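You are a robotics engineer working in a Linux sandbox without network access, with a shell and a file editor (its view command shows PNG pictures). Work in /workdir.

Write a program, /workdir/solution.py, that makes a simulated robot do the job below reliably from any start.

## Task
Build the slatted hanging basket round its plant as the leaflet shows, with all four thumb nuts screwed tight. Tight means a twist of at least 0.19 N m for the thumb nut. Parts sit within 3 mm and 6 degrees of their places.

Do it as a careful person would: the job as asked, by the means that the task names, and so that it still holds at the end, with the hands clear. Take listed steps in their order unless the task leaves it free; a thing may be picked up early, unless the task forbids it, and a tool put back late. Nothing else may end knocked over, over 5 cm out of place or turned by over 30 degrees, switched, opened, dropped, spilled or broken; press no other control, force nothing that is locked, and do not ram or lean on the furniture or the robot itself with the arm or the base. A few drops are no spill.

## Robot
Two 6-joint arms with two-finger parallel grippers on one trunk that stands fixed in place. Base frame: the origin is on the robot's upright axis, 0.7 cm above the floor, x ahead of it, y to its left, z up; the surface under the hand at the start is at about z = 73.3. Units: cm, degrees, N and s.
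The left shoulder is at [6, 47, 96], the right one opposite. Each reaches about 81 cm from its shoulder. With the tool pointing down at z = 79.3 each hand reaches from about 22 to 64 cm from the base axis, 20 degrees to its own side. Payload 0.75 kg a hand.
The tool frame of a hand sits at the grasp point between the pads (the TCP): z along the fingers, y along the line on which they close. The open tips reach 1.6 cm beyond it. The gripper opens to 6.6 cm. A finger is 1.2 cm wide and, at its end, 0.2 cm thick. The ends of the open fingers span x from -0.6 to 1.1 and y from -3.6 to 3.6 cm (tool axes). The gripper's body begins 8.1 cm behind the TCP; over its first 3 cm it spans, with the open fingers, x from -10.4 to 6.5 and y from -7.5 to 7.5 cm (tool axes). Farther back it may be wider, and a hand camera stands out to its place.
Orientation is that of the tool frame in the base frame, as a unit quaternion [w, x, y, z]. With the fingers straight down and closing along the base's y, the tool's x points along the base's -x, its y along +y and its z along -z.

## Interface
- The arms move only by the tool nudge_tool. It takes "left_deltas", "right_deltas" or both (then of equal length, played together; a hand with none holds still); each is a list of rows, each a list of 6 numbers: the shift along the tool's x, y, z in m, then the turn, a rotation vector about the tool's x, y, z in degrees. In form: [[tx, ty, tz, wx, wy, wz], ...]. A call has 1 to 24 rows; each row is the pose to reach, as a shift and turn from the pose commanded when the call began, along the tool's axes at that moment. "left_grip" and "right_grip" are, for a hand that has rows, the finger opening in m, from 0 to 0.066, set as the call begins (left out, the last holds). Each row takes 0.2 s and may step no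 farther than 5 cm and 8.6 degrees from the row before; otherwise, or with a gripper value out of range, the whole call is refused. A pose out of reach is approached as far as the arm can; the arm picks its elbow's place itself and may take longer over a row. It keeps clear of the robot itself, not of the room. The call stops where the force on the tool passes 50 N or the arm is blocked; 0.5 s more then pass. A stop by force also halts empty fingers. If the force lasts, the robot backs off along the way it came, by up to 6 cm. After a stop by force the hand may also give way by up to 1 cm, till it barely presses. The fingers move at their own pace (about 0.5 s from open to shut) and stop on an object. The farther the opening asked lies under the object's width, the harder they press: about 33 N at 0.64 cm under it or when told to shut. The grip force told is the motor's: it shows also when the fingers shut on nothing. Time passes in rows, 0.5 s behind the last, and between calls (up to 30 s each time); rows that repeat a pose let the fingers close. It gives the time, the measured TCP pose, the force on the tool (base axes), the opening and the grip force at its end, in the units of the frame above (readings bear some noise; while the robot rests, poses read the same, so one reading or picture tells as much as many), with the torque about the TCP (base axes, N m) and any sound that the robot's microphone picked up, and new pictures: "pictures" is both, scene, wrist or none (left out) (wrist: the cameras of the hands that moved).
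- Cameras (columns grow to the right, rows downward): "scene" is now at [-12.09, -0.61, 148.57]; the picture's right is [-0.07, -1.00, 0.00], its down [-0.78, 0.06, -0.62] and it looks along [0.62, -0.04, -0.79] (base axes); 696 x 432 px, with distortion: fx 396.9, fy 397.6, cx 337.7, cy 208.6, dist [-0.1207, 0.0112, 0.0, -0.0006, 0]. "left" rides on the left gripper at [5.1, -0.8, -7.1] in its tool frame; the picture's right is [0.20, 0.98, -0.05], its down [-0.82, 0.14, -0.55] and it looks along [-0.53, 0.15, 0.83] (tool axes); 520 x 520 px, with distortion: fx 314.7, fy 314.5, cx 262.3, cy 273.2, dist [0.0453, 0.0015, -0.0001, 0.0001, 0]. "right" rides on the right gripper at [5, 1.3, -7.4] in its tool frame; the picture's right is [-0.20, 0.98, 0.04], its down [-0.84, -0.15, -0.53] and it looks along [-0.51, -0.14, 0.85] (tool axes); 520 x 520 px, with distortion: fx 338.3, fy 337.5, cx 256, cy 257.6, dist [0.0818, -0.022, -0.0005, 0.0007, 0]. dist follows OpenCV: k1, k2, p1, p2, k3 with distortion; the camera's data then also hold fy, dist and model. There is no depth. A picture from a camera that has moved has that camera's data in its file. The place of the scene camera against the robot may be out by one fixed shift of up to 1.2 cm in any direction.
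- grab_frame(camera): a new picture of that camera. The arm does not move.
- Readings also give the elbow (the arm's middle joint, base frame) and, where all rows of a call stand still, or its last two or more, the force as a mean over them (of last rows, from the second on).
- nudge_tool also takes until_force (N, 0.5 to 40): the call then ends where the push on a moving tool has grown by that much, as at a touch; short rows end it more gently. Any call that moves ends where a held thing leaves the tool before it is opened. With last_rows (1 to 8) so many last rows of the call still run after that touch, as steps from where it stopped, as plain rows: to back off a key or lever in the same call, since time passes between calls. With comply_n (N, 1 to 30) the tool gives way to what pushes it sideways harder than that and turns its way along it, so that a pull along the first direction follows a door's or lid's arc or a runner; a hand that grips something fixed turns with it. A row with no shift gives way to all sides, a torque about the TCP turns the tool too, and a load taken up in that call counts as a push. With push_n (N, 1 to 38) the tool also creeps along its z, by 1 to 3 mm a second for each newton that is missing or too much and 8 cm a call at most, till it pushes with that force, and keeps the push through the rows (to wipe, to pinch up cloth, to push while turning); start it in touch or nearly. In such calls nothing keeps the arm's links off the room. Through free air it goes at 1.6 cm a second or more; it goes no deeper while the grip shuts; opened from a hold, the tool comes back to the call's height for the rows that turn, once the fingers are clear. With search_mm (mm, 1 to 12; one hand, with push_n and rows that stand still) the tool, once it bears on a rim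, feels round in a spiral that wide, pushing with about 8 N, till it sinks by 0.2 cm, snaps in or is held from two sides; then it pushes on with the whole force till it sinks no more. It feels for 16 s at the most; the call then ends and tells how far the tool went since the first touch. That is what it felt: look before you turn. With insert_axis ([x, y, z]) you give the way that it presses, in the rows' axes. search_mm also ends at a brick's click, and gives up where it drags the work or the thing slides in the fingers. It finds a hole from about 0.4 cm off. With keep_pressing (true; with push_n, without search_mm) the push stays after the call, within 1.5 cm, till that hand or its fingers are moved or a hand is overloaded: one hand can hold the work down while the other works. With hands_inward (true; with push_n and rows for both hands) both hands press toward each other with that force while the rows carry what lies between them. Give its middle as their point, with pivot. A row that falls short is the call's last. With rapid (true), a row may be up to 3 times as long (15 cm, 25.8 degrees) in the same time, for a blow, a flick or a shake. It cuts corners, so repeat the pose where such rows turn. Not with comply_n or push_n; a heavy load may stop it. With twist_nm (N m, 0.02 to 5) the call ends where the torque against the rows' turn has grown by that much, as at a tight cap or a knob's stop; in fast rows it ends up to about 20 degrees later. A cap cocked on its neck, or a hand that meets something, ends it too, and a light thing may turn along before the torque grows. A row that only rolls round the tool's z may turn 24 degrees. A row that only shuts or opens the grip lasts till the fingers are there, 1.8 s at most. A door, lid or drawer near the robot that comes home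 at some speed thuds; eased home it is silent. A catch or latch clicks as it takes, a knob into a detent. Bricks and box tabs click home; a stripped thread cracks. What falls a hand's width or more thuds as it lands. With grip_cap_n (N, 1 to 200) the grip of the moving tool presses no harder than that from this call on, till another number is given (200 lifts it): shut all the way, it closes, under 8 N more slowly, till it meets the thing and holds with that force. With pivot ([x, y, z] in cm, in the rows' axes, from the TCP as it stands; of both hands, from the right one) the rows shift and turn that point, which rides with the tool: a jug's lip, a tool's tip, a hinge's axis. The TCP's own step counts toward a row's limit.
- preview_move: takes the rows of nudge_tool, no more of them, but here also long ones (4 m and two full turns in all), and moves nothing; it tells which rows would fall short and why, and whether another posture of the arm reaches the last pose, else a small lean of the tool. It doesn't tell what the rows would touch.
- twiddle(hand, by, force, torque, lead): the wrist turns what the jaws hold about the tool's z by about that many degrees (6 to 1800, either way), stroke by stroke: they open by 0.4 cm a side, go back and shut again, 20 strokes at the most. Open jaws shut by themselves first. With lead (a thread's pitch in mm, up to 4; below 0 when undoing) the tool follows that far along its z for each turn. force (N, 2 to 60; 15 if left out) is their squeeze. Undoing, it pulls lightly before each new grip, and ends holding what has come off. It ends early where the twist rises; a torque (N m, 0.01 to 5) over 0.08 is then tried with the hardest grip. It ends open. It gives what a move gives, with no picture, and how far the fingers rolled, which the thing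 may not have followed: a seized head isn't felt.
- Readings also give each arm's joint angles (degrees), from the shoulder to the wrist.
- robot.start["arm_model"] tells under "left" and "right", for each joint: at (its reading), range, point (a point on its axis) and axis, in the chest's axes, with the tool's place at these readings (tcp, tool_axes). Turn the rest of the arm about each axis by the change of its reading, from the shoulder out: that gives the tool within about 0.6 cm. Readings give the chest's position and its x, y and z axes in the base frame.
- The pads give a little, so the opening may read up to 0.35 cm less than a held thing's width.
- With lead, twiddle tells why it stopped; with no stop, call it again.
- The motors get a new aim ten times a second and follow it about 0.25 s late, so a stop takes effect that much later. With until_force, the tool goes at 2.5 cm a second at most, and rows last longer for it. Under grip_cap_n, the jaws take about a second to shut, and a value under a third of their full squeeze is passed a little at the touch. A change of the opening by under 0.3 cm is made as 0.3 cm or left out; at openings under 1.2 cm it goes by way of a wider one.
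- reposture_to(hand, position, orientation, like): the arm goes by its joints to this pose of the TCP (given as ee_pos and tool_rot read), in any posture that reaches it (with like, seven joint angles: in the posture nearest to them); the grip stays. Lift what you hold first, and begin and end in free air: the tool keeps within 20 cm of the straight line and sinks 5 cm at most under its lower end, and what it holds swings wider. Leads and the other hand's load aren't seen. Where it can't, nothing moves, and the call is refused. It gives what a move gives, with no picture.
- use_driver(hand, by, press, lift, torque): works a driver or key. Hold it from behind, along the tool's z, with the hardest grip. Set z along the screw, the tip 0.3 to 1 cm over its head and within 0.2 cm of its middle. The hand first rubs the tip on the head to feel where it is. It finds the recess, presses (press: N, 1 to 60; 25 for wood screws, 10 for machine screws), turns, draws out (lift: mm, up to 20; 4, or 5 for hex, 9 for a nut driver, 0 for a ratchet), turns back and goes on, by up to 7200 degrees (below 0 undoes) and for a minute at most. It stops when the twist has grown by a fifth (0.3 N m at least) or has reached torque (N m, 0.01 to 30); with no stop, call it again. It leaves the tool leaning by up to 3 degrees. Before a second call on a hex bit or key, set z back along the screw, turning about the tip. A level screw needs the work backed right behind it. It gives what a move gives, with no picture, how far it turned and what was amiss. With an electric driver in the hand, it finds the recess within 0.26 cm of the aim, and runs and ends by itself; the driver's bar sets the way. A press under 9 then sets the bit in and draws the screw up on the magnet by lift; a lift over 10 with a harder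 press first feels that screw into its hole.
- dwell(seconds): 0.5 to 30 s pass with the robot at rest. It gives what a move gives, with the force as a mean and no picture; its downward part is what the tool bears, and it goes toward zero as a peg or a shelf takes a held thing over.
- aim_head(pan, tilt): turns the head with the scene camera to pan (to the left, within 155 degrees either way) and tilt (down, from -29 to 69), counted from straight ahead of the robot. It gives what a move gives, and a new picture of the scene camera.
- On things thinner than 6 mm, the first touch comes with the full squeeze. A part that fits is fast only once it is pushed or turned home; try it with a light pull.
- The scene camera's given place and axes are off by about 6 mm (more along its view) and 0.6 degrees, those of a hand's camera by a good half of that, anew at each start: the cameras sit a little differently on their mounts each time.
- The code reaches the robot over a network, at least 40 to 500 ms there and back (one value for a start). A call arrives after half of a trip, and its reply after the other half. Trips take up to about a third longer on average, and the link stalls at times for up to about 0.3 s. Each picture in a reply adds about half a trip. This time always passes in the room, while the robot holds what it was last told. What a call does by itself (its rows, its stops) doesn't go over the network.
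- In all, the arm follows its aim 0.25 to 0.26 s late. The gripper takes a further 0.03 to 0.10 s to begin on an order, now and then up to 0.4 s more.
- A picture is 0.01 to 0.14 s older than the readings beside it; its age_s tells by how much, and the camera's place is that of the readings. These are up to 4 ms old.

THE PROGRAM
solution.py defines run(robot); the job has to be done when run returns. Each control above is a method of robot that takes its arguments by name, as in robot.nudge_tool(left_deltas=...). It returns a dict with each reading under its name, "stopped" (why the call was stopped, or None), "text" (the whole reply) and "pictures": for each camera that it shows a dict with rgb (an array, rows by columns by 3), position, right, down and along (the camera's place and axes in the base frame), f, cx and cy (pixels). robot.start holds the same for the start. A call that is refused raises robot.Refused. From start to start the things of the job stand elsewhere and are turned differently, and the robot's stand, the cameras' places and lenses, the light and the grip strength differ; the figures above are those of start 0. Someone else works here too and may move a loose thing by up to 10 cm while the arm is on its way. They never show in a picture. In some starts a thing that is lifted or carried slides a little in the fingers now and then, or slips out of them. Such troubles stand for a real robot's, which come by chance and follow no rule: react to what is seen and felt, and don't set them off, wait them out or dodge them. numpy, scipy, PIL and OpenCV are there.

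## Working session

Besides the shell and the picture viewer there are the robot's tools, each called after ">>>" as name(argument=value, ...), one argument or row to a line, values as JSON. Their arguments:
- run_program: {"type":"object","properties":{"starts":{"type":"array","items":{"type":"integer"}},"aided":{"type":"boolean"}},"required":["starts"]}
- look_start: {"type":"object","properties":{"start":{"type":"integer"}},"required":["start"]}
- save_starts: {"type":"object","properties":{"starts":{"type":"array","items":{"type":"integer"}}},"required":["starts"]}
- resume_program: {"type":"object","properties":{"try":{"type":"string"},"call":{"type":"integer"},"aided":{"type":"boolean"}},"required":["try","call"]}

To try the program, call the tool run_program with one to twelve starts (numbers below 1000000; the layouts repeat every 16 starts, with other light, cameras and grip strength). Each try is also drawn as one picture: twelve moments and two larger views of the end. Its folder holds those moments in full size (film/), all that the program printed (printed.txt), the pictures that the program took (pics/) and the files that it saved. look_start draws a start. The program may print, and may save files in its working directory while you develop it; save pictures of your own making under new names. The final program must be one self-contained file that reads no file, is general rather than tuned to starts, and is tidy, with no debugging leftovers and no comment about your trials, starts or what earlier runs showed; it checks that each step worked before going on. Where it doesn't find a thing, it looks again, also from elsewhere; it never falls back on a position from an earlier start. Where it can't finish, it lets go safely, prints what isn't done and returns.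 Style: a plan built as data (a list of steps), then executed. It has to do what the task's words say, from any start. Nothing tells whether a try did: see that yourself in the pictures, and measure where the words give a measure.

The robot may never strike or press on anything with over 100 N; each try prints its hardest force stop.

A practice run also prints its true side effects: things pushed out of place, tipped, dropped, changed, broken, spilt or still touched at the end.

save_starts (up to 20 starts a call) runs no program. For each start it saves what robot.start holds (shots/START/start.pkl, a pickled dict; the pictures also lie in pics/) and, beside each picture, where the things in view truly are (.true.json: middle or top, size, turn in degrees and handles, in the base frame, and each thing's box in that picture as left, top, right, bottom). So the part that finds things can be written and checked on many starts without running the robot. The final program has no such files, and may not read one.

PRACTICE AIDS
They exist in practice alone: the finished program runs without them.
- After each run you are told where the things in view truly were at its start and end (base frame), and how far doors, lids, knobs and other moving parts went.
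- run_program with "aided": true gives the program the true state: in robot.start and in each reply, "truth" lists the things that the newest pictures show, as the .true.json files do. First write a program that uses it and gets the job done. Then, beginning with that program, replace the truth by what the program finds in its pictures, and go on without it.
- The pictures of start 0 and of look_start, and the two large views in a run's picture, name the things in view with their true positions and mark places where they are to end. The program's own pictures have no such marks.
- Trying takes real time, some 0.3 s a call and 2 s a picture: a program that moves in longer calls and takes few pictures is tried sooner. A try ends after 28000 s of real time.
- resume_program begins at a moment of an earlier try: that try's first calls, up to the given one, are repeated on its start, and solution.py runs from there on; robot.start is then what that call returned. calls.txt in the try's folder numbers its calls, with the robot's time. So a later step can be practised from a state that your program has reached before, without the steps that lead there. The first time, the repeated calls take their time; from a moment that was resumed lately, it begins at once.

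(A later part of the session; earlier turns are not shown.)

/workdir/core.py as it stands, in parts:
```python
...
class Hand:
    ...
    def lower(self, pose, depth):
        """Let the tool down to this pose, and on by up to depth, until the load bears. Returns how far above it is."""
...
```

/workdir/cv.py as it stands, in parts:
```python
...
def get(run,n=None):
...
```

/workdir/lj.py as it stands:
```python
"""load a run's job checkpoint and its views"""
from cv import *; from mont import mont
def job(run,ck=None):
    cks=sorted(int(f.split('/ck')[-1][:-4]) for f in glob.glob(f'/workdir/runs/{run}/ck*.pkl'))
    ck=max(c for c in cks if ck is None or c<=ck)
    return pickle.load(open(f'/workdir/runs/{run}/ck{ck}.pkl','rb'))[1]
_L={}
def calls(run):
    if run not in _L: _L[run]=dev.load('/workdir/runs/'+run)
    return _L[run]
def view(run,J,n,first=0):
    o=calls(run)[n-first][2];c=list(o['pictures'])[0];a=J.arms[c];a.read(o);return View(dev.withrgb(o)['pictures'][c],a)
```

```bash
cd /workdir && cat > t30.py <<'E'
import sys
from lj import *
run=sys.argv[1];a,b=int(sys.argv[2]),int(sys.argv[3])
C=calls(run)
for n in range(a,b+1):
    name,kw,o=C[n]
    side='right' if 'right_deltas' in kw or kw.get('hand')=='right' else 'left'
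    d=kw.get(side+'_deltas',[[0]*6])
    print(n,name[:6],len(d),'last',np.round(np.array(d[-1])*[100,100,100,1,1,1],2),'grip',kw.get(side+'_grip'),'| t',round(o['clock'],1),'p',o[side+'_ee_pos'],'j7',o[side+'_joint angles'][-1],'gap',o[side+'_finger_gap'],'gf',o[side+'_gripper_force'],'F',o[side+'_force'],'T',o[side+'_ft_torque'],(o['stopped'] or '')[:50],[l for l in o['text'].split('\n') if 'sound' in l.lower()])
E
python t30.py 034_start120 668 698; python t30.py 034_start120 726 736;python t30.py 034_start120 761 815
```

```text
668 nudge_ 2 last [ 0.57  0.23 -2.23 -1.01  2.98 -0.7 ] grip None | t 1326.5 p [45.08, -13.68, 88.1] j7 159.4 gap 2.28 gf 33.4 F [0.9, 1.5, 3.0] T [-0.07, 0.0, -0.03]  []
669 nudge_ 2 last [0. 0. 0. 0. 0. 0.] grip 0.03308500063063484 | t 1327.8 p [45.08, -13.68, 88.1] j7 159.1 gap 3.26 gf 0.1 F [1.3, 1.3, 0.0] T [-0.08, 0.05, 0.02]  []
670 nudge_ 2 last [ 0.22  0.11 -1.94 -0.8   2.07  0.03] grip None | t 1329.3 p [45.18, -13.61, 88.83] j7 159.2 gap 3.26 gf 0.1 F [2.7, 2.3, -1.6] T [-0.08, 0.03, 0.0]  []
671 nudge_ 14 last [ 0.   0.   0.  -0.  -0.  40.9] grip None | t 1332.7 p [45.19, -13.6, 88.91] j7 -159.4 gap 3.26 gf 0.1 F [1.9, 2.3, -0.9] T [-0.04, 0.01, 0.02]  []
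672 nudge_ 2 last [0. 0. 0. 0. 0. 0.] grip 0.0 | t 1334.0 p [45.19, -13.6, 88.91] j7 -159.9 gap 2.35 gf 33.0 F [4.0, 2.5, 0.3] T [0.13, 0.15, -0.01]  []
673 nudge_ 2 last [-0.82  0.31  3.02 -1.34 -3.69  0.1 ] grip None | t 1335.0 p [45.22, -13.61, 88.89] j7 -159.9 gap 2.35 gf 33.0 F [0.8, 2.5, 14.1] T [0.09, -0.07, -0.03]  []
674 nudge_ 2 last [ 0.  0.  0. -0. -0. 40.] grip None | t 1336.0 p [45.19, -13.68, 88.88] j7 -120.8 gap 2.35 gf 33.2 F [-0.1, 0.5, 7.5] T [0.2, -0.07, 0.02]  []
675 nudge_ 2 last [ 0.  0.  0. -0. -0. 40.] grip None | t 1337.2 p [45.16, -13.75, 88.87] j7 -80.6 gap 2.35 gf 32.9 F [-2.8, -1.3, 7.4] T [0.1, -0.08, 0.01]  []
676 nudge_ 2 last [ 0.  0.  0. -0.  0. 40.] grip None | t 1338.3 p [45.14, -13.74, 88.83] j7 -40.5 gap 2.35 gf 32.7 F [0.1, 0.3, 13.6] T [0.08, -0.07, 0.03]  []
677 nudge_ 2 last [ 0.  0.  0. -0.  0. 40.] grip None | t 1339.3 p [45.03, -13.69, 88.82] j7 -0.5 gap 2.35 gf 33.6 F [-3.9, -2.8, 6.3] T [0.17, -0.07, 0.03]  []
678 nudge_ 2 last [ 0.  0.  0.  0.  0. 40.] grip None | t 1340.3 p [45.0, -13.63, 88.79] j7 39.4 gap 2.35 gf 33.5 F [-1.1, -0.3, 7.3] T [0.17, 0.01, 0.06]  []
679 nudge_ 2 last [ 0.  0.  0.  0.  0. 40.] grip None | t 1341.4 p [44.97, -13.56, 88.72] j7 79.2 gap 2.28 gf 32.5 F [0.1, 0.8, 5.2] T [0.04, -0.05, 0.09]  []
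680 nudge_ 2 last [ 0.  0.  0.  0. -0. 40.] grip None | t 1342.4 p [44.97, -13.68, 88.59] j7 118.8 gap 2.28 gf 33.3 F [2.6, 4.2, 12.0] T [-0.08, 0.01, 0.2]  []
681 nudge_ 2 last [-0.29 -0.5   1.04  1.47 -0.98 -1.39] grip None | t 1343.5 p [44.82, -13.68, 88.51] j7 118.8 gap 2.28 gf 32.8 F [0.4, 3.9, 13.8] T [0.06, -0.25, 0.0]  []
682 nudge_ 1 last [ 0.  0.  0.  0. -0. 10.] grip None | t 1344.3 p [44.77, -13.66, 88.38] j7 127.6 gap 2.24 gf 33.1 F [2.7, 3.7, 10.7] T [0.07, -0.24, 0.18]  []
683 nudge_ 2 last [ 0.67  0.46 -2.46 -2.59  2.36 -1.29] grip None | t 1345.4 p [44.78, -13.64, 88.4] j7 127.9 gap 2.24 gf 32.4 F [-0.1, -0.1, 0.4] T [-0.05, -0.01, -0.05]  []
684 nudge_ 2 last [0. 0. 0. 0. 0. 0.] grip 0.03308500063063484 | t 1346.6 p [44.72, -13.63, 88.41] j7 127.8 gap 3.26 gf 0.1 F [-3.4, -2.9, -1.0] T [0.06, -0.08, -0.02]  []
685 nudge_ 2 last [-0.64  0.15 -1.22 -1.96  0.7   0.44] grip None | t 1348.6 p [44.96, -14.22, 88.57] j7 127.7 gap 3.26 gf 0.1 F [6.7, 5.2, -0.1] T [-0.1, 0.1, -0.03]  []
686 nudge_ 2 last [ 0.42 -0.07  0.62  0.78 -0.32 -0.36] grip None | t 1349.6 p [44.92, -14.14, 88.64] j7 127.8 gap 3.26 gf 0.0 F [-1.6, -2.0, -1.0] T [0.03, -0.09, 0.07]  []
687 nudge_ 13 last [ 0.   0.   0.   0.   0.  72.3] grip None | t 1352.9 p [44.98, -13.92, 88.98] j7 -159.2 gap 3.26 gf 0.1 F [2.9, 2.4, 0.1] T [-0.05, 0.09, -0.04]  []
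688 nudge_ 2 last [0. 0. 0. 0. 0. 0.] grip 0.0 | t 1354.2 p [44.94, -13.97, 88.99] j7 -160.0 gap 2.24 gf 33.4 F [-1.2, -1.4, -0.1] T [0.17, -0.08, -0.02]  []
689 nudge_ 2 last [-0.48  0.23  1.26 -0.63 -1.8   0.07] grip None | t 1355.2 p [44.96, -13.97, 88.97] j7 -160.0 gap 2.24 gf 33.3 F [-0.2, 0.4, 8.2] T [0.09, -0.09, -0.02]  []
690 nudge_ 2 last [-0.24  0.09  0.53 -0.38 -0.81 -0.05] grip None | t 1356.3 p [44.96, -13.98, 88.97] j7 -160.0 gap 2.24 gf 32.7 F [4.5, 4.7, 11.8] T [0.03, 0.01, 0.01]  []
691 nudge_ 1 last [ 0.  0.  0. -0. -0. 10.] grip None | t 1357.1 p [44.91, -14.03, 88.93] j7 -151.6 gap 2.28 gf 32.7 F [1.1, 1.0, 4.8] T [0.1, -0.07, 0.26]  []
692 nudge_ 1 last [ 0.  0.  0. -0. -0. 10.] grip None | t 1357.9 p [45.02, -14.17, 88.9] j7 -140.6 gap 2.21 gf 32.7 F [2.3, 0.7, 5.4] T [0.03, -0.12, 0.03]  []
693 nudge_ 1 last [ 0.  0.  0. -0.  0. 10.] grip None | t 1358.8 p [45.12, -14.28, 88.91] j7 -131.4 gap 2.18 gf 33.0 F [6.1, 2.9, 7.4] T [-0.14, 0.05, 0.19]  []
694 nudge_ 1 last [ 0.  0.  0. -0. -0. 10.] grip None | t 1360.1 p [44.96, -14.39, 88.56] j7 -120.7 gap 0.0 gf 25.6 F [0.7, 0.4, 1.1] T [-0.01, -0.03, 0.02] stopped in row 1 (right hand): the held thing left []
695 nudge_ 2 last [ 0.19 -0.25 -1.57  1.66  0.95  0.08] grip None | t 1361.2 p [45.02, -14.36, 88.6] j7 -120.7 gap 0.0 gf 26.1 F [3.7, 2.8, -1.4] T [-0.08, 0.02, -0.01]  []
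696 nudge_ 2 last [0. 0. 0. 0. 0. 0.] grip 0.03308500063063484 | t 1362.8 p [45.03, -14.34, 88.72] j7 -120.7 gap 3.3 gf 0.0 F [0.2, -0.3, -1.8] T [0.02, -0.16, 0.01]  []
697 nudge_ 3 last [ 0.27 -0.19 -4.72  1.6   0.99 -0.01] grip None | t 1364.0 p [45.23, -14.17, 93.2] j7 -120.7 gap 3.3 gf 0.1 F [0.3, -0.1, -2.3] T [0.05, -0.11, -0.01]  []
698 repost 1 last [0 0 0 0 0 0] grip None | t 1364.9 p [45.21, -14.16, 93.04] j7 -120.8 gap 3.3 gf 0.1 F [0.5, -0.2, 1.5] T [-0.01, 0.0, -0.01]  []
726 nudge_ 5 last [ 0.27  0.01  2.97  0.13  1.13 -0.17] grip None | t 1444.2 p [43.22, -14.0, 88.77] j7 -0.3 gap 3.3 gf 0.0 F [0.1, 0.4, 2.0] T [-0.04, 0.1, 0.0]  []
727 nudge_ 2 last [0. 0. 0. 0. 0. 0.] grip 0.03308500063063484 | t 1445.2 p [43.22, -14.0, 88.77] j7 -0.3 gap 3.3 gf 0.0 F [1.3, 0.1, 2.5] T [-0.08, 0.08, 0.0]  []
728 nudge_ 2 last [-0.3   0.14 -0.34 -0.14 -0.22 -0.15] grip None | t 1446.6 p [43.28, -13.95, 88.67] j7 -0.3 gap 3.3 gf 0.0 F [-4.4, -4.6, -1.0] T [0.06, -0.07, 0.02]  []
729 nudge_ 7 last [   0.      0.      0.     -0.     -0.   -159.72] grip None | t 1448.6 p [43.36, -13.92, 88.71] j7 -159.3 gap 3.3 gf 0.1 F [-4.4, -4.0, -0.3] T [0.09, -0.06, -0.02]  []
730 nudge_ 2 last [0. 0. 0. 0. 0. 0.] grip 0.0 | t 1449.8 p [43.39, -13.9, 88.76] j7 -160.0 gap 2.28 gf 32.8 F [-4.9, -4.1, -0.1] T [0.11, -0.1, -0.04]  []
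731 nudge_ 2 last [-0.87  0.3   1.91 -1.1  -2.86 -0.07] grip None | t 1450.9 p [43.4, -13.91, 88.75] j7 -160.0 gap 2.28 gf 33.2 F [1.7, 0.8, 14.6] T [0.08, -0.07, -0.02]  []
732 nudge_ 2 last [ 0.  0.  0.  0.  0. 40.] grip None | t 1451.9 p [43.54, -14.2, 88.43] j7 -121.2 gap 2.24 gf 32.8 F [4.7, 2.6, 12.4] T [-0.06, 0.09, 0.09]  []
733 nudge_ 2 last [ 0.  0.  0.  0. -0. 40.] grip None | t 1453.7 p [43.81, -14.81, 88.37] j7 -80.4 gap 0.0 gf 25.7 F [0.3, 0.9, 6.9] T [0.04, 0.03, 0.03] stopped in row 2 (right hand): the held thing left []
734 nudge_ 2 last [-0.02 -0.32 -1.17  1.5  -0.29  0.08] grip None | t 1454.7 p [43.84, -14.76, 88.45] j7 -80.4 gap 0.0 gf 25.5 F [-1.2, 0.4, -2.5] T [0.01, -0.04, -0.02]  []
735 nudge_ 2 last [0. 0. 0. 0. 0. 0.] grip 0.03308500063063484 | t 1456.0 p [43.86, -14.74, 88.45] j7 -80.4 gap 3.3 gf 0.1 F [1.2, -0.1, -1.2] T [-0.12, 0.08, -0.03]  []
736 nudge_ 3 last [ 0.07 -0.23 -4.05  1.31 -0.31  0.04] grip None | t 1457.2 p [44.04, -14.44, 91.83] j7 -80.7 gap 3.3 gf 0.1 F [-0.6, 0.3, -1.4] T [0.09, -0.05, 0.02]  []
761 nudge_ 2 last [0. 0. 0. 0. 0. 0.] grip 0.03308500063063484 | t 1523.5 p [42.75, -13.34, 88.54] j7 0.9 gap 3.3 gf 0.2 F [1.9, 0.1, 1.2] T [-0.04, 0.08, 0.01]  []
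762 nudge_ 2 last [-0.28 -0.09 -1.63  0.13 -1.68  0.26] grip None | t 1525.0 p [42.69, -13.38, 88.53] j7 0.9 gap 3.3 gf 0.0 F [-0.6, -0.3, -1.2] T [0.1, -0.06, -0.06]  []
763 nudge_ 2 last [ 0.05  0.   -0.15 -0.    0.03 -0.  ] grip None | t 1526.0 p [42.68, -13.38, 88.53] j7 0.9 gap 3.3 gf 0.0 F [2.6, 1.3, -1.5] T [0.06, -0.08, 0.0]  []
764 nudge_ 2 last [-0.19  0.   -0.13 -0.01 -0.65 -0.  ] grip None | t 1527.1 p [42.74, -13.33, 88.53] j7 0.8 gap 3.3 gf 0.0 F [2.8, 2.8, -0.6] T [-0.09, 0.03, 0.02]  []
765 nudge_ 2 last [ 0.08 -0.01 -0.13 -0.19  0.15  0.06] grip None | t 1528.1 p [42.74, -13.33, 88.53] j7 0.8 gap 3.3 gf 0.1 F [2.1, 1.4, -0.7] T [-0.03, -0.03, 0.0]  []
766 nudge_ 7 last [   0.     0.     0.     0.     0.  -160.7] grip None | t 1530.2 p [42.76, -13.32, 88.54] j7 -159.0 gap 3.3 gf 0.1 F [5.4, 4.3, -0.5] T [-0.06, 0.12, -0.04]  []
767 nudge_ 2 last [0. 0. 0. 0. 0. 0.] grip 0.0 | t 1531.4 p [42.77, -13.32, 88.53] j7 -159.7 gap 2.35 gf 33.3 F [4.9, 5.1, 0.2] T [-0.14, 0.04, -0.04]  []
768 nudge_ 2 last [-1.19  0.31  3.57 -1.55 -4.48  0.19] grip None | t 1532.5 p [42.78, -13.34, 88.53] j7 -159.7 gap 2.35 gf 33.0 F [4.1, 4.5, 13.9] T [0.12, -0.09, 0.04]  []
769 nudge_ 2 last [ 0.  0.  0. -0. -0. 40.] grip None | t 1533.5 p [42.51, -13.29, 88.09] j7 -121.2 gap 2.35 gf 33.0 F [3.5, 5.9, 9.4] T [0.04, 0.02, 0.18]  []
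770 nudge_ 2 last [-0.56  0.53  1.41 -1.92 -1.55 -1.51] grip None | t 1534.6 p [42.26, -13.44, 87.79] j7 -121.0 gap 2.38 gf 32.6 F [6.4, 7.8, 15.3] T [0.06, -0.07, -0.04]  []
771 nudge_ 1 last [ 0.  0.  0.  0. -0. 10.] grip None | t 1535.4 p [41.96, -13.63, 87.21] j7 -112.9 gap 2.14 gf 32.8 F [0.9, 1.7, 15.5] T [0.06, -0.16, 0.39]  []
772 nudge_ 2 last [ 0.21 -0.77 -2.7   3.66  1.43 -1.73] grip None | t 1536.5 p [41.93, -13.64, 87.21] j7 -113.2 gap 2.11 gf 33.3 F [-1.9, -1.8, -0.7] T [0.16, -0.12, 0.17]  []
773 nudge_ 2 last [0. 0. 0. 0. 0. 0.] grip 0.03308500063063484 | t 1537.7 p [41.98, -13.6, 87.21] j7 -112.9 gap 3.33 gf 0.0 F [-1.3, -1.0, -1.1] T [0.08, -0.1, 0.01]  []
774 nudge_ 2 last [ 0.52  0.14 -2.3   3.13  1.35  0.51] grip None | t 1539.2 p [42.35, -13.92, 88.5] j7 -113.1 gap 3.33 gf 0.0 F [6.0, 5.1, -0.7] T [-0.07, 0.09, -0.02]  []
775 nudge_ 2 last [-0.13 -0.18 -0.28  0.3   0.11 -0.01] grip None | t 1540.2 p [42.3, -13.91, 88.56] j7 -112.9 gap 3.33 gf 0.1 F [2.6, 2.1, -1.5] T [-0.07, 0.08, -0.01]  []
776 nudge_ 2 last [ 0.11  0.07 -0.09 -0.01  0.02 -0.06] grip None | t 1541.2 p [42.36, -13.86, 88.74] j7 -112.9 gap 3.33 gf 0.1 F [3.1, 3.6, -0.7] T [-0.06, 0.11, 0.03]  []
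777 nudge_ 2 last [  0.   0.   0.   0.   0. -47.] grip None | t 1542.4 p [42.34, -13.9, 88.74] j7 -159.7 gap 3.33 gf 0.0 F [1.0, 1.0, -2.5] T [0.03, -0.08, -0.03]  []
778 nudge_ 2 last [0. 0. 0. 0. 0. 0.] grip 0.0 | t 1543.7 p [42.31, -13.93, 88.73] j7 -160.0 gap 2.28 gf 33.1 F [1.0, 1.1, -0.3] T [0.12, -0.06, 0.0]  []
779 nudge_ 2 last [-0.93  0.27  2.78 -1.18 -3.71  0.03] grip None | t 1544.7 p [42.34, -13.94, 88.72] j7 -160.0 gap 2.28 gf 33.4 F [1.9, 2.0, 12.9] T [-0.05, 0.02, 0.01]  []
780 nudge_ 2 last [ 0.  0.  0.  0. -0. 40.] grip None | t 1545.8 p [42.14, -13.95, 88.54] j7 -121.6 gap 2.28 gf 32.7 F [2.2, 1.6, 11.5] T [-0.08, -0.04, 0.24]  []
781 nudge_ 2 last [-0.39  0.39  0.86 -1.32 -0.84 -1.75] grip None | t 1546.9 p [42.06, -13.99, 88.5] j7 -121.3 gap 2.28 gf 33.5 F [6.2, 4.8, 14.2] T [0.09, -0.06, 0.01]  []
782 nudge_ 1 last [ 0.  0.  0. -0. -0. 10.] grip None | t 1547.7 p [41.99, -14.0, 88.4] j7 -112.9 gap 2.35 gf 32.5 F [4.1, 4.5, 8.7] T [0.07, -0.15, 0.25]  []
783 nudge_ 1 last [ 0.  0.  0.  0.  0. 10.] grip None | t 1548.6 p [41.91, -13.99, 88.24] j7 -102.4 gap 2.31 gf 32.5 F [4.9, 5.7, 10.6] T [-0.02, -0.04, 0.08]  []
784 nudge_ 1 last [ 0.  0.  0. -0. -0. 10.] grip None | t 1549.6 p [41.85, -13.99, 88.14] j7 -92.7 gap 2.28 gf 32.8 F [3.8, 4.6, 8.6] T [0.06, -0.06, 0.19]  []
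785 nudge_ 2 last [-0.06 -0.78 -2.06  3.37  0.12 -1.18] grip None | t 1550.6 p [41.85, -13.99, 88.14] j7 -92.4 gap 2.28 gf 33.0 F [-1.3, -0.2, 0.5] T [0.13, -0.25, -0.04]  []
786 nudge_ 2 last [0. 0. 0. 0. 0. 0.] grip 0.03308500063063484 | t 1551.8 p [41.83, -14.01, 88.14] j7 -92.8 gap 3.26 gf 0.0 F [-0.9, -0.2, 0.0] T [0.09, -0.06, 0.03]  []
787 nudge_ 2 last [ 0.48 -0.17 -1.65  1.81  0.64 -0.04] grip None | t 1553.4 p [42.07, -14.27, 88.59] j7 -92.8 gap 3.26 gf 0.1 F [0.3, 0.1, -3.4] T [0.06, -0.08, -0.03]  []
788 nudge_ 2 last [-0.08  0.06 -0.07 -0.06  0.09 -0.17] grip None | t 1554.5 p [42.12, -14.23, 88.81] j7 -92.8 gap 3.26 gf 0.1 F [2.7, 2.0, -2.6] T [0.05, -0.05, -0.01]  []
789 nudge_ 3 last [  0.    0.    0.    0.   -0.  -67.1] grip None | t 1555.7 p [42.2, -14.23, 88.9] j7 -159.3 gap 3.26 gf 0.0 F [5.1, 5.1, -1.0] T [-0.08, 0.1, -0.02]  []
790 nudge_ 2 last [0. 0. 0. 0. 0. 0.] grip 0.0 | t 1557.0 p [42.2, -14.23, 88.9] j7 -159.9 gap 2.28 gf 32.9 F [4.1, 3.9, 0.6] T [-0.02, 0.03, -0.03]  []
791 nudge_ 2 last [-0.56  0.15  2.15 -0.84 -2.48  0.06] grip None | t 1558.0 p [42.21, -14.24, 88.9] j7 -159.9 gap 2.28 gf 32.9 F [3.1, 2.9, 7.4] T [-0.05, -0.01, -0.03]  []
792 nudge_ 2 last [-0.29  0.03  0.48 -0.25 -0.89 -0.03] grip None | t 1559.0 p [42.21, -14.25, 88.89] j7 -159.8 gap 2.28 gf 33.0 F [6.1, 6.0, 14.3] T [-0.03, 0.04, -0.04]  []
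793 nudge_ 1 last [ 0.  0.  0.  0.  0. 10.] grip None | t 1559.9 p [42.13, -14.26, 88.81] j7 -151.0 gap 2.28 gf 32.8 F [4.2, 3.8, 8.0] T [0.08, -0.1, 0.18]  []
794 nudge_ 1 last [ 0.  0.  0.  0.  0. 10.] grip None | t 1560.7 p [41.98, -14.35, 88.79] j7 -141.5 gap 2.28 gf 32.8 F [2.8, 1.5, 7.5] T [0.04, -0.04, 0.31]  []
795 nudge_ 1 last [ 0.  0.  0.  0.  0. 10.] grip None | t 1561.6 p [41.98, -14.38, 88.75] j7 -131.0 gap 2.28 gf 33.1 F [-0.2, 0.8, 13.3] T [0.04, -0.03, 0.12]  []
796 nudge_ 1 last [ 0.  0.  0.  0. -0. 10.] grip None | t 1562.4 p [41.88, -14.29, 88.74] j7 -121.2 gap 2.28 gf 33.0 F [-1.0, 0.0, 9.7] T [0.04, -0.08, 0.22]  []
797 nudge_ 1 last [ 0.  0.  0.  0. -0. 10.] grip None | t 1563.2 p [41.84, -14.25, 88.73] j7 -111.2 gap 2.28 gf 33.3 F [-0.8, 1.6, 9.4] T [-0.06, -0.02, 0.22]  []
798 nudge_ 1 last [ 0.  0.  0.  0. -0. 10.] grip None | t 1564.1 p [41.79, -14.26, 88.74] j7 -101.5 gap 2.28 gf 33.0 F [-1.9, -0.4, 7.4] T [-0.09, 0.08, 0.2]  []
799 nudge_ 1 last [ 0.  0.  0.  0. -0. 10.] grip None | t 1565.0 p [41.77, -14.24, 88.73] j7 -91.3 gap 2.28 gf 33.1 F [-2.1, -0.7, 6.8] T [-0.04, 0.06, 0.2]  []
800 nudge_ 1 last [ 0.  0.  0.  0. -0. 10.] grip None | t 1565.8 p [41.76, -14.26, 88.73] j7 -81.4 gap 2.28 gf 33.1 F [-1.2, 1.3, 9.2] T [-0.04, 0.03, 0.23]  []
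801 nudge_ 2 last [-0.2  -0.33 -1.55  1.91 -0.47 -1.54] grip None | t 1567.0 p [41.75, -14.25, 88.72] j7 -81.1 gap 2.28 gf 33.0 F [1.1, 0.4, 5.6] T [-0.11, 0.18, -0.07]  []
802 nudge_ 2 last [0. 0. 0. 0. 0. 0.] grip 0.03308500063063484 | t 1568.2 p [41.74, -14.27, 88.72] j7 -81.2 gap 3.26 gf 0.0 F [1.4, 0.6, 0.0] T [-0.01, 0.12, 0.04]  []
803 nudge_ 2 last [-0.21 -0.02  0.83 -1.84  0.27 -0.13] grip None | t 1571.2 p [41.75, -14.15, 88.78] j7 -81.2 gap 3.26 gf 0.1 F [-4.0, -3.5, -0.2] T [0.06, -0.06, 0.0]  []
804 nudge_ 4 last [  0.    0.    0.   -0.    0.  -78.7] grip None | t 1572.6 p [41.7, -14.07, 88.74] j7 -159.4 gap 3.26 gf 0.2 F [-3.8, -3.7, -0.1] T [0.05, -0.1, 0.03]  []
805 nudge_ 2 last [0. 0. 0. 0. 0. 0.] grip 0.0 | t 1573.8 p [41.71, -14.08, 88.74] j7 -160.0 gap 2.35 gf 32.8 F [-4.5, -3.6, -0.1] T [0.11, -0.06, -0.04]  []
806 nudge_ 2 last [-0.45  0.05  0.65 -0.14 -1.11  0.05] grip None | t 1574.9 p [41.72, -14.09, 88.73] j7 -160.0 gap 2.35 gf 32.6 F [2.4, 1.7, 8.0] T [-0.03, 0.11, -0.02]  []
807 nudge_ 2 last [-0.29 -0.19  0.54 -0.01 -0.81 -0.12] grip None | t 1575.9 p [41.72, -14.09, 88.73] j7 -160.0 gap 2.35 gf 32.9 F [2.1, 0.3, 11.3] T [-0.04, -0.13, -0.02]  []
808 nudge_ 1 last [ 0.  0.  0.  0.  0. 10.] grip None | t 1576.8 p [41.66, -14.12, 88.63] j7 -150.4 gap 2.31 gf 33.0 F [2.9, 1.7, 8.9] T [-0.03, 0.03, 0.05]  []
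809 nudge_ 2 last [ 0.  0.  0. -0. -0. 40.] grip None | t 1577.8 p [41.39, -13.83, 88.57] j7 -112.0 gap 2.28 gf 32.6 F [4.7, 3.2, 9.0] T [-0.06, 0.05, 0.34]  []
810 nudge_ 2 last [-0.41 -0.09  0.15 -0.01 -0.36 -2.24] grip None | t 1578.9 p [41.39, -13.83, 88.56] j7 -111.7 gap 2.28 gf 33.1 F [3.0, 0.5, 8.9] T [0.02, -0.05, -0.01]  []
811 nudge_ 1 last [ 0.  0.  0. -0.  0. 10.] grip None | t 1579.7 p [41.46, -13.92, 88.48] j7 -103.7 gap 2.31 gf 33.1 F [5.1, 0.8, 10.2] T [-0.01, -0.02, 0.3]  []
812 nudge_ 2 last [ 0.64 -0.49 -1.94  2.68  1.11 -1.43] grip None | t 1580.9 p [41.46, -13.9, 88.48] j7 -103.8 gap 2.31 gf 32.7 F [1.6, 0.6, -0.4] T [-0.19, 0.2, 0.04]  []
813 nudge_ 2 last [0. 0. 0. 0. 0. 0.] grip 0.03308500063063484 | t 1581.9 p [41.56, -13.96, 88.49] j7 -104.1 gap 3.3 gf 0.1 F [0.3, 1.5, -0.5] T [-0.01, -0.05, 0.03]  []
814 nudge_ 2 last [0. 0. 0. 0. 0. 0.] grip 0.03308500063063484 | t 1583.9 p [41.56, -13.96, 88.49] j7 -104.1 gap 3.3 gf 0.1 F [1.1, 0.6, -0.7] T [0.0, -0.03, 0.04]  []
815 nudge_ 4 last [ 0.22 -0.05 -4.76  1.47  0.2  -0.15] grip None | t 1585.3 p [41.55, -13.98, 91.97] j7 -104.2 gap 3.3 gf 0.0 F [0.7, 0.3, -2.9] T [0.08, -0.04, -0.01]  []
```

```bash
cd /workdir && cat mont.py; ls runs/034_start120/d | tail -50 | tr '\n' ' '; python mont.py 4 n 0.9 runs/034_start120/d/0{609,625,669,684,727,761,773,786}_nut.jpg; for r in 121 131 125; do echo == $r; sed -n '/STEP 18/,$p' runs/034_start$r/log.txt | grep -v "look\|hold" | cut -c1-170 | head -60; done
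```

```text
import sys,cv2,numpy as np,os
def mont(files,out,cols=3,rot=False,scale=1):
    ims=[]
    for f in files:
        im=cv2.imread(f) if isinstance(f,str) else f
        if rot: im=im[::-1,::-1].copy()
        if scale!=1: im=cv2.resize(im,None,fx=scale,fy=scale,interpolation=cv2.INTER_AREA if scale<1 else cv2.INTER_CUBIC)
        if isinstance(f,str): cv2.putText(im,os.path.basename(f)[:-4],(3,14),0,.5,(0,0,255),1)
        ims.append(im)
    h=max(i.shape[0] for i in ims);w=max(i.shape[1] for i in ims)
    ims=[np.pad(i,((0,h-i.shape[0]),(0,w-i.shape[1]),(0,0))) for i in ims]
    while len(ims)%cols: ims.append(0*ims[0])
    cv2.imwrite(out,np.vstack([np.hstack(ims[i:i+cols]) for i in range(0,len(ims),cols)]))
if __name__=='__main__':
    mont(sys.argv[4:],'/workdir/tmp/m.jpg',int(sys.argv[1]),sys.argv[2]=='r',float(sys.argv[3]))
0528_hold.jpg 0533_basket0.jpg 0533_seat.jpg 0538_look.jpg 0539_look.jpg 0556_look.jpg 0557_look.jpg 0564_hold.jpg 0567_basket0.jpg 0567_basket1.jpg 0567_hold.jpg 0580_hold.jpg 0585_basket0.jpg 0585_seat.jpg 0587_look.jpg 0588_look.jpg 0594_hold.jpg 0597_basket0.jpg 0597_basket1.jpg 0597_hold.jpg 0609_basket0.jpg 0609_nut.jpg 0625_basket0.jpg 0625_nut.jpg 0639_basket0.jpg 0639_nut.jpg 0654_basket0.jpg 0654_nut.jpg 0669_basket0.jpg 0669_nut.jpg 0684_basket0.jpg 0684_nut.jpg 0721_basket0.jpg 0721_basket1.jpg 0723_basket0.jpg 0723_basket1.jpg 0727_basket0.jpg 0727_nut.jpg 0758_basket0.jpg 0758_basket1.jpg 0761_basket0.jpg 0761_nut.jpg 0773_basket0.jpg 0773_nut.jpg 0786_basket0.jpg 0786_nut.jpg 0802_basket0.jpg 0802_nut.jpg 0813_basket0.jpg 0813_nut.jpg == 121
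[585] === STEP 18 start nut 1 on its rod t 1264.2 real 970
[585] TAKE nut [ 48.66 -58.24  74.24] 1.48 0.0 drop 1.24
[593] at grasp [-0.02  0.03 -0.02] [-2.  -0.1  1.7]
[594] gap 2.52 2.55
[598] basket 0.69 [-0.03 -0.01  0.02] [ 0.14 -0.04  0.17]
[603] pressed [-0.03 -0.04 -0.64] [1.  0.6 0.2] -160 160
[607] === STEP 19 screw nut 1 tight t 1310.7 real 1018
[608] basket 0.7 [-0.04 -0.01 -0.01] [-0.13 -0.18 -0.3 ]
[608] nut nut share 0.91 [-0.05  0.05  0.46] [0. 0. 0.]
[620] stroke [ 0.02  0.02  0.02  0.02  0.02 -0.01  0.03  0.04] [ 5.8  4.8 15.6] [-0.   -0.08 -0.19]
[622] basket 0.67 [-0.05  0.04  0.01] [-0.02 -0.16  0.13]
[622] nut nut share 0.9 [-0.05  0.06  0.34] [0. 0. 0.]
[635] stroke [-0.    0.03  0.02  0.02  0.07  0.04  0.04  0.05  0.05] [ 7.1  6.3 17.3] [-0.04 -0.07 -0.31]
[637] basket 0.69 [ 0.02  0.03 -0.04] [-0.06 -0.08  0.68]
[637] nut nut share 0.86 [-0.06  0.04  0.31] [0. 0. 0.]
[649] stroke [0.04 0.02 0.04 0.03 0.04 0.05 0.03 0.   0.02] [ 2.3  3.5 11. ] [-0.06  0.03 -0.39]
[651] basket 0.69 [ 0.04 -0.06 -0.02] [-0.04 -0.09  0.12]
[651] nut nut share 0.91 [-0.07  0.03  0.21] [0. 0. 0.]
[664] stroke [ 0.07  0.04  0.05 -0.01  0.    0.02  0.01  0.04] [ 1.2  0.1 11.1] [-0.04 -0.1  -0.38]
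[666] basket 0.69 [-0.05  0.01 -0.04] [ 0.03 -0.13  0.13]
[666] nut nut share 0.91 [-0.06  0.02  0.1 ] [0. 0. 0.]
[678] stroke [ 0.07 -0.   -0.01  0.02  0.01  0.01 -0.    0.  ] [ 0.3  0.4 12.7] [-0.01 -0.04 -0.23]
[680] basket 0.65 [-0.06 -0.07 -0.02] [ 0.05 -0.11 -0.07]
[680] nut nut share 0.87 [-0.05 -0.02  0.02] [0. 0. 0.]
[691] stroke [0.05 0.05 0.02 0.04 0.02 0.09] [2.4 1.7 9.7] [ 0.04 -0.22 -0.57]
[693] basket 0.74 [-0.17  0.06 -0.03] [-0.25  0.02 -0.24]
[693] nut nut share 0.87 [-0.01 -0.01  0.03] [0. 0. 0.]
[700] !!! SETBACK Setback('the right arm was stopped: stopped in row 2 (right hand): the held thing left the tool; the commanded pose is now the measured one')
[722] find basket 1 0.83 [-0.24  0.59 -0.1 ] 1.0
[722] bench 74.39 1.04 pbbbbbbbbwwwwssnfnnn
[725] basket 0.71 [-0.34  0.63 -0.05] [-0.02 -0.74  0.94]
[730] basket 0.59 [ 0.01 -0.03 -0.02] [0.09 0.18 0.04]
[730] nut nut share 0.86 [ 0.03 -0.01 -0.05] [0. 0. 0.]
[734] stroke [] [0.9 3.9 9.2] [-0.32  0.08 -0.75]
[736] basket 0.59 [ 0.17 -0.05  0.03] [-0.09 -0.29 -0.55]
[736] nut nut share 0.93 [ 0.06  0.06 -0.1 ] [0. 0. 0.]
[749] !!! SETBACK Setback('the right arm was stopped: stopped in row 1 (right hand): the held thing left the tool; the commanded pose is now the measured one')
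[771] find basket 20 0.39 [-2.09  9.79 -0.06] -47.35
[771] bench 74.39 1.04 pbbbbbbbbwwwwssnfnnn
[774] basket 0.21 [ 0.03  0.02 -0.02] [-0.09  0.08 -0.03]
[774] !!! SETBACK Setback("the basket isn't where it was")
[793] find basket 20 0.79 [-4.18  5.52 -0.09] -39.05
[793] bench 74.39 1.04 pbbbbbbbbwwwwssnfnnn
[798] basket 0.71 [-0.05 -0.    0.04] [-0.04 -0.14 -0.04]
[800] basket 0.65 [-0.    0.01 -0.  ] [0.04 0.   0.1 ]
[804] basket 0.57 [-0.05  0.01 -0.04] [ 0.08 -0.12  0.09]
[804] nut nut share 0.8 [-0.07  0.02 -0.11] [0. 0. 0.]
[810] stroke [0.36] [ 7.9  6.4 14.4] [-0.32 -0.24 -1.68]
[812] basket 0.7 [-0.14  0.13  0.03] [-0.16  0.02 -1.07]
[812] nut nut share 0.97 [-0.02  0.06 -0.13] [0. 0. 0.]
[822] stroke [0.09] [3.2 5.9 7.9] [-0.61  0.23 -0.68]
[824] basket 0.68 [ 0.58  0.08 -0.04] [-0.21 -0.13  0.12]
[824] nut nut share 0.82 [-0.07  0.07 -0.08] [0. 0. 0.]
[845] stroke [0.06 0.22 0.19 0.15 0.16 0.17 0.14 0.18 0.13 0.13 0.11 0.11 0.12 0.15 0.06] [-0.3 -3.9  8. ] [ 0.51 -1.3  -0.16]
[847] basket 0.28 [ 1.55 -0.71 -0.  ] [0.07 0.02 0.51]
[847] !!! SETBACK Setback("the basket isn't where it was")
[866] find basket 20 0.74 [11.99 -6.6  -0.03] -78.89
[866] bench 74.39 1.04 pbbbbbbbbwwwwssnfnnn
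[871] basket 0.63 [ 0.01 -0.02  0.01] [ 0.07 -0.06 -0.11]
[873] basket 0.64 [-0.01 -0.04  0.  ] [ 0.2   0.04 -0.16]
== 131
[572] === STEP 18 start nut 1 on its rod t 1182.0 real 942
[572] TAKE nut [ 47.09 -41.87  73.29] 2.35 0.0 drop 1.15
[582] at grasp [ 0.02  0.02 -0.1 ] [0.4 0.4 1.9]
[583] gap 2.38 2.35
[588] basket 0.67 [0.03 0.06 0.01] [0.05 0.08 0.23]
[597] pressed [ 0.25  0.04 -0.22] [-1.  -1.1 11.8] -160 160
[600] basket 0.71 [ 0.    0.01 -0.03] [ 0.03  0.   -0.  ]
[612] pressed [-0.02 -0.03 -0.78] [-0.3 -2.7  0.9] -160 160
[616] === STEP 19 screw nut 1 tight t 1263.7 real 1016
[617] basket 0.71 [-0.08  0.22 -0.05] [ 0.01  0.21 -1.55]
[617] nut nut share 0.82 [ 0.05 -0.02  0.37] [0. 0. 0.]
[630] stroke [ 0.02 -0.01 -0.05  0.01  0.02  0.02 -0.03  0.   -0.01] [3.4 0.7 6.7] [-0.04  0.02 -0.14]
[632] basket 0.69 [-0.    0.02 -0.07] [ 0.04  0.1  -0.04]
[632] nut nut share 0.82 [ 0.03 -0.03  0.27] [0. 0. 0.]
[644] stroke [ 0.01  0.02 -0.04  0.01  0.02 -0.    0.03 -0.01  0.04] [1.8 0.8 9.3] [ 0.01  0.03 -0.13]
[646] basket 0.65 [ 0.04 -0.05 -0.05] [-0.03  0.1  -0.59]
[646] nut nut share 0.77 [ 0.05 -0.02  0.17] [0. 0. 0.]
[659] stroke [ 0.03 -0.04 -0.01 -0.02  0.02  0.04 -0.01 -0.02  0.01] [ 0.9 -1.4  7.5] [-0.05 -0.06 -0.2 ]
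[661] basket 0.72 [-0.02 -0.03 -0.02] [-0.06  0.14 -0.13]
[661] nut nut share 0.84 [ 0.05 -0.01  0.07] [0. 0. 0.]
[673] stroke [-0.02 -0.01  0.02  0.04  0.05  0.02 -0.03  0.02  0.01] [3.  1.2 8.5] [-0.03  0.01 -0.13]
[675] basket 0.68 [ 0.01 -0.01 -0.03] [-0.05  0.04  0.14]
[675] nut nut share 0.76 [ 0.02 -0.    0.03] [0. 0. 0.]
[687] stroke [ 0.04  0.   -0.02  0.03  0.07  0.04  0.01  0.06  0.03] [2.4 0.8 9.9] [-0.02 -0.02 -0.15]
[689] basket 0.76 [-0.02  0.12 -0.02] [-0.54  0.13 -0.44]
[689] nut nut share 0.7 [-0.04  0.01 -0.07] [0. 0. 0.]
[698] stroke [0.24 0.26 0.09 0.25] [-0.3 -9.5 12.1] [ 0.13 -0.74 -0.5 ]
[700] basket 0.73 [ 0.24 -1.   -0.05] [-0.    0.18 -0.02]
[700] nut nut share 0.85 [-0.    0.01 -0.06] [0. 0. 0.]
[710] !!! SETBACK Setback('the right arm was stopped: stopped in row 1 (right hand): the held thing left the tool; the commanded pose is now the measured one')
[732] find basket 1 0.76 [-0.83 -0.1   0.06] -6.03
[732] bench 73.34 0.96 pbbbbwbbbbwwwssnfnnn
[737] basket 0.72 [-0.03  0.   -0.04] [-0.13 -0.2   0.06]
[739] basket 0.76 [0.   0.01 0.05] [-0.06  0.09  0.  ]
[742] basket 0.69 [-0.   -0.01 -0.02] [-0.05  0.21  0.04]
[742] nut nut share 0.82 [-0.03 -0.01  0.01] [0. 0. 0.]
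[749] stroke [0.29] [ 0.6 -0.4 14.2] [-0.13  0.11 -0.51]
[751] basket 0.73 [-0.09  0.12 -0.04] [-0.21  0.14 -0.05]
[751] nut nut share 0.82 [-0.01 -0.01 -0.03] [0. 0. 0.]
[761] !!! SETBACK Setback('the right arm was stopped: stopped in row 2 (right hand): the held thing left the tool; the commanded pose is now the measured one')
[783] find basket 1 0.75 [-0.26  0.32  0.08] -3.26
[783] bench 73.34 0.96 pbbbbwbbbbwwwssnfnnn
[785] basket 0.75 [ 0.35 -0.27  0.01] [-0.25  0.07 -3.28]
[789] basket 0.71 [-0.05 -0.01 -0.03] [-0.05  0.02 -0.11]
[789] nut nut share 0.84 [-0.04 -0.04 -0.05] [0. 0. 0.]
[797] stroke [0.13 0.22 0.27] [ 6.3  1.6 10.9] [ 0.13 -0.12 -0.52]
[799] basket 0.72 [-2.11  4.28 -0.05] [ -0.36  -0.17 -30.95]
[799] nut nut share 0.82 [-0.03 -0.09 -0.  ] [0. 0. 0.]
[808] stroke [0.1  0.36 0.27] [ 0.3 -2.  13.8] [ 0.25 -0.34 -0.2 ]
[810] basket 0.63 [-1.72  3.3   0.04] [ -0.31  -0.03 -26.21]
[810] nut nut share 0.83 [-0.06 -0.02 -0.11] [0. 0. 0.]
[812] TIGHT 0.31 -0.11
[812] === STEP 20 start nut 2 on its rod t 1589.3 real 1478
[812] TAKE nut [ 58.76 -30.72  73.26] 1.15 0.0 drop 1.15
[817] at grasp [-0.03  0.02  0.  ] [ 0.8 -0.1  0.9]
[818] gap 2.33 2.35
[822] basket 0.65 [ 0.01 -0.08  0.1 ] [-0.08  0.43  0.  ]
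[825] pressed [-0.05 -0.11 -0.45] [-2.6 -1.6  5.9] -160 160
[829] === STEP 21 screw nut 2 tight t 1624.6 real 1514
[830] basket 0.75 [-0.11  0.05  0.18] [-0.25  0.33 -0.53]
== 125
[622] === STEP 18 start nut 1 on its rod t 1334.8 real 1006
[622] TAKE nut [ 40.02 -74.43  74.24] 1.37 0.0 drop 1.24
[630] at grasp [ 0.    0.05 -0.08] [ 0.7 -1.4 -0.8]
[631] gap 2.52 2.55
[635] basket 0.71 [-0.05 -0.01  0.02] [-0.23 -0.06  0.39]
[647] pressed [-0.05 -0.05 -0.69] [0.4 1.  1.5] -160 160
[651] === STEP 19 screw nut 1 tight t 1392.5 real 1063
[652] basket 0.72 [-0.05  0.02 -0.01] [-0.01 -0.03 -0.21]
[652] nut nut share 0.88 [0.   0.06 0.47] [0. 0. 0.]
[665] stroke [ 0.02 -0.01  0.02  0.02  0.04  0.04  0.02  0.04] [ 4.4  4.  17.2] [-0.11  0.05 -0.12]
[667] basket 0.65 [ 0.1  -0.04  0.  ] [ 0.11 -0.1   0.11]
[667] nut nut share 0.88 [-0.02  0.1   0.37] [0. 0. 0.]
[678] stroke [ 0.    0.03  0.06  0.04 -0.01  0.03 -0.01  0.01] [ 4.4  4.1 13.8] [-0.09  0.03 -0.1 ]
[680] basket 0.73 [-0.01 -0.19 -0.03] [-0.04 -0.14  0.29]
[680] nut nut share 0.91 [-0.01  0.04  0.28] [0. 0. 0.]
[695] stroke [ 0.04  0.05  0.    0.02  0.06  0.03 -0.02  0.04] [-0.4 -0.4 11.9] [-0.06 -0.17 -0.11]
[697] basket 0.73 [ 0.03  0.05 -0.03] [ 0.01 -0.22  0.18]
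[697] nut nut share 0.91 [-0.02 -0.    0.14] [0. 0. 0.]
[711] stroke [ 0.01  0.04  0.04 -0.01  0.01  0.02  0.04 -0.01] [ 1.9  2.4 14.6] [-0.11  0.03 -0.15]
[713] basket 0.76 [ 0.07 -0.09 -0.01] [ 0.01 -0.21 -0.06]
[713] nut nut share 0.9 [-0.02  0.02  0.05] [0. 0. 0.]
[726] stroke [ 0.03  0.03 -0.    0.01 -0.   -0.    0.06 -0.01  0.02] [ 3.8  4.6 15.8] [-0.02 -0.14 -0.14]
[728] basket 0.74 [ 0.01  0.01 -0.01] [ 0.06 -0.23  0.22]
[728] nut nut share 0.83 [-0.02  0.   -0.04] [0. 0. 0.]
[744] !!! SETBACK Setback('the right arm was stopped: stopped in row 1 (right hand): the held thing left the tool; the commanded pose is now the measured one')
[766] find basket 1 0.8 [ 0.24 -0.33  0.  ] -2.77
[766] bench 74.24 1.04 pbbbbbbbbwwwwssnfnnn
[769] basket 0.74 [ 0.16 -0.34  0.02] [-0.26 -0.01 -2.48]
[775] basket 0.68 [ 0.    0.06 -0.07] [-0.2  -0.18 -0.06]
[775] nut nut share 0.84 [-0.05  0.05 -0.  ] [0. 0. 0.]
[784] stroke [0.53 0.34] [ 9.5  7.6 22.9] [-0.34  0.12 -0.28]
[786] basket 0.76 [ 0.17 -0.26  0.02] [-0.11 -0.06  0.01]
[786] nut nut share 0.93 [ 0.01 -0.01 -0.1 ] [0. 0. 0.]
[788] TIGHT 0.44 -0.1
[788] === STEP 20 start nut 2 on its rod t 1624.1 real 1475
[788] TAKE nut [ 55.58 -26.78  74.2 ] 1.51 0.0 drop 1.24
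[798] at grasp [ 0.06  0.02 -0.02] [ 4.1  2.2 -0.8]
[799] gap 2.54 2.55
[804] basket 0.76 [0.04 0.04 0.02] [-0.37 -0.16  0.68]
[807] pressed [-0.03  0.05 -0.61] [0.3 0.3 2.2] -160 160
[811] === STEP 21 screw nut 2 tight t 1677.7 real 1523
[812] basket 0.68 [-0.17  0.09 -0.06] [-0.31  0.07  0.51]
[812] nut nut share 0.86 [0.03 0.03 0.51] [0. 0. 0.]
[824] stroke [ 0.05 -0.03 -0.04  0.01 -0.02 -0.03 -0.01  0.01] [-1.   1.8 11.9] [-0.31 -0.14 -0.35]
[826] basket 0.74 [ 0.24 -0.06 -0.1 ] [-0.36 -0.07  0.93]
[826] nut nut share 0.9 [0.01 0.04 0.45] [0. 0. 0.]
[840] stroke [ 0.06 -0.02  0.    0.02  0.   -0.02  0.    0.02] [-2.8 -0.2 12.2] [-0.33 -0.19 -0.36]
[842] basket 0.65 [ 0.27  0.07 -0.09] [-0.37 -0.06  1.16]
[842] nut nut share 0.91 [0.02 0.04 0.37] [0. 0. 0.]
[856] stroke [-0.03 -0.01  0.03  0.01  0.02  0.02 -0.01  0.02 -0.03] [-0.8  0.6  7.1] [-0.28 -0.   -0.3 ]
[858] basket 0.7 [ 0.24 -0.14 -0.06] [-0.31 -0.09  0.27]
[858] nut nut share 0.92 [0.02 0.05 0.24] [0. 0. 0.]
[872] stroke [ 0.03 -0.03  0.01 -0.03 -0.02  0.03  0.   -0.02] [-3.4 -1.1 10.1] [-0.33 -0.15 -0.39]
[874] basket 0.78 [ 0.24  0.09 -0.09] [-0.52  0.02  0.88]
[874] nut nut share 0.91 [0.04 0.   0.17] [0. 0. 0.]
[886] stroke [-0.01 -0.   -0.    0.01  0.   -0.04 -0.01 -0.01] [-1.6  1.7  7.8] [-0.27 -0.02 -0.31]
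[888] basket 0.75 [ 0.29 -0.13 -0.05] [-0.39  0.19  0.07]
[888] nut nut share 0.81 [0.03 0.01 0.09] [0. 0. 0.]
[900] stroke [-0.   -0.01  0.01  0.09  0.46  0.52] [-1.3  3.9 20.6] [-0.48 -0.   -0.42]
[902] basket 0.73 [ 0.56 -0.17 -0.01] [-0.24  0.3  -0.35]
```

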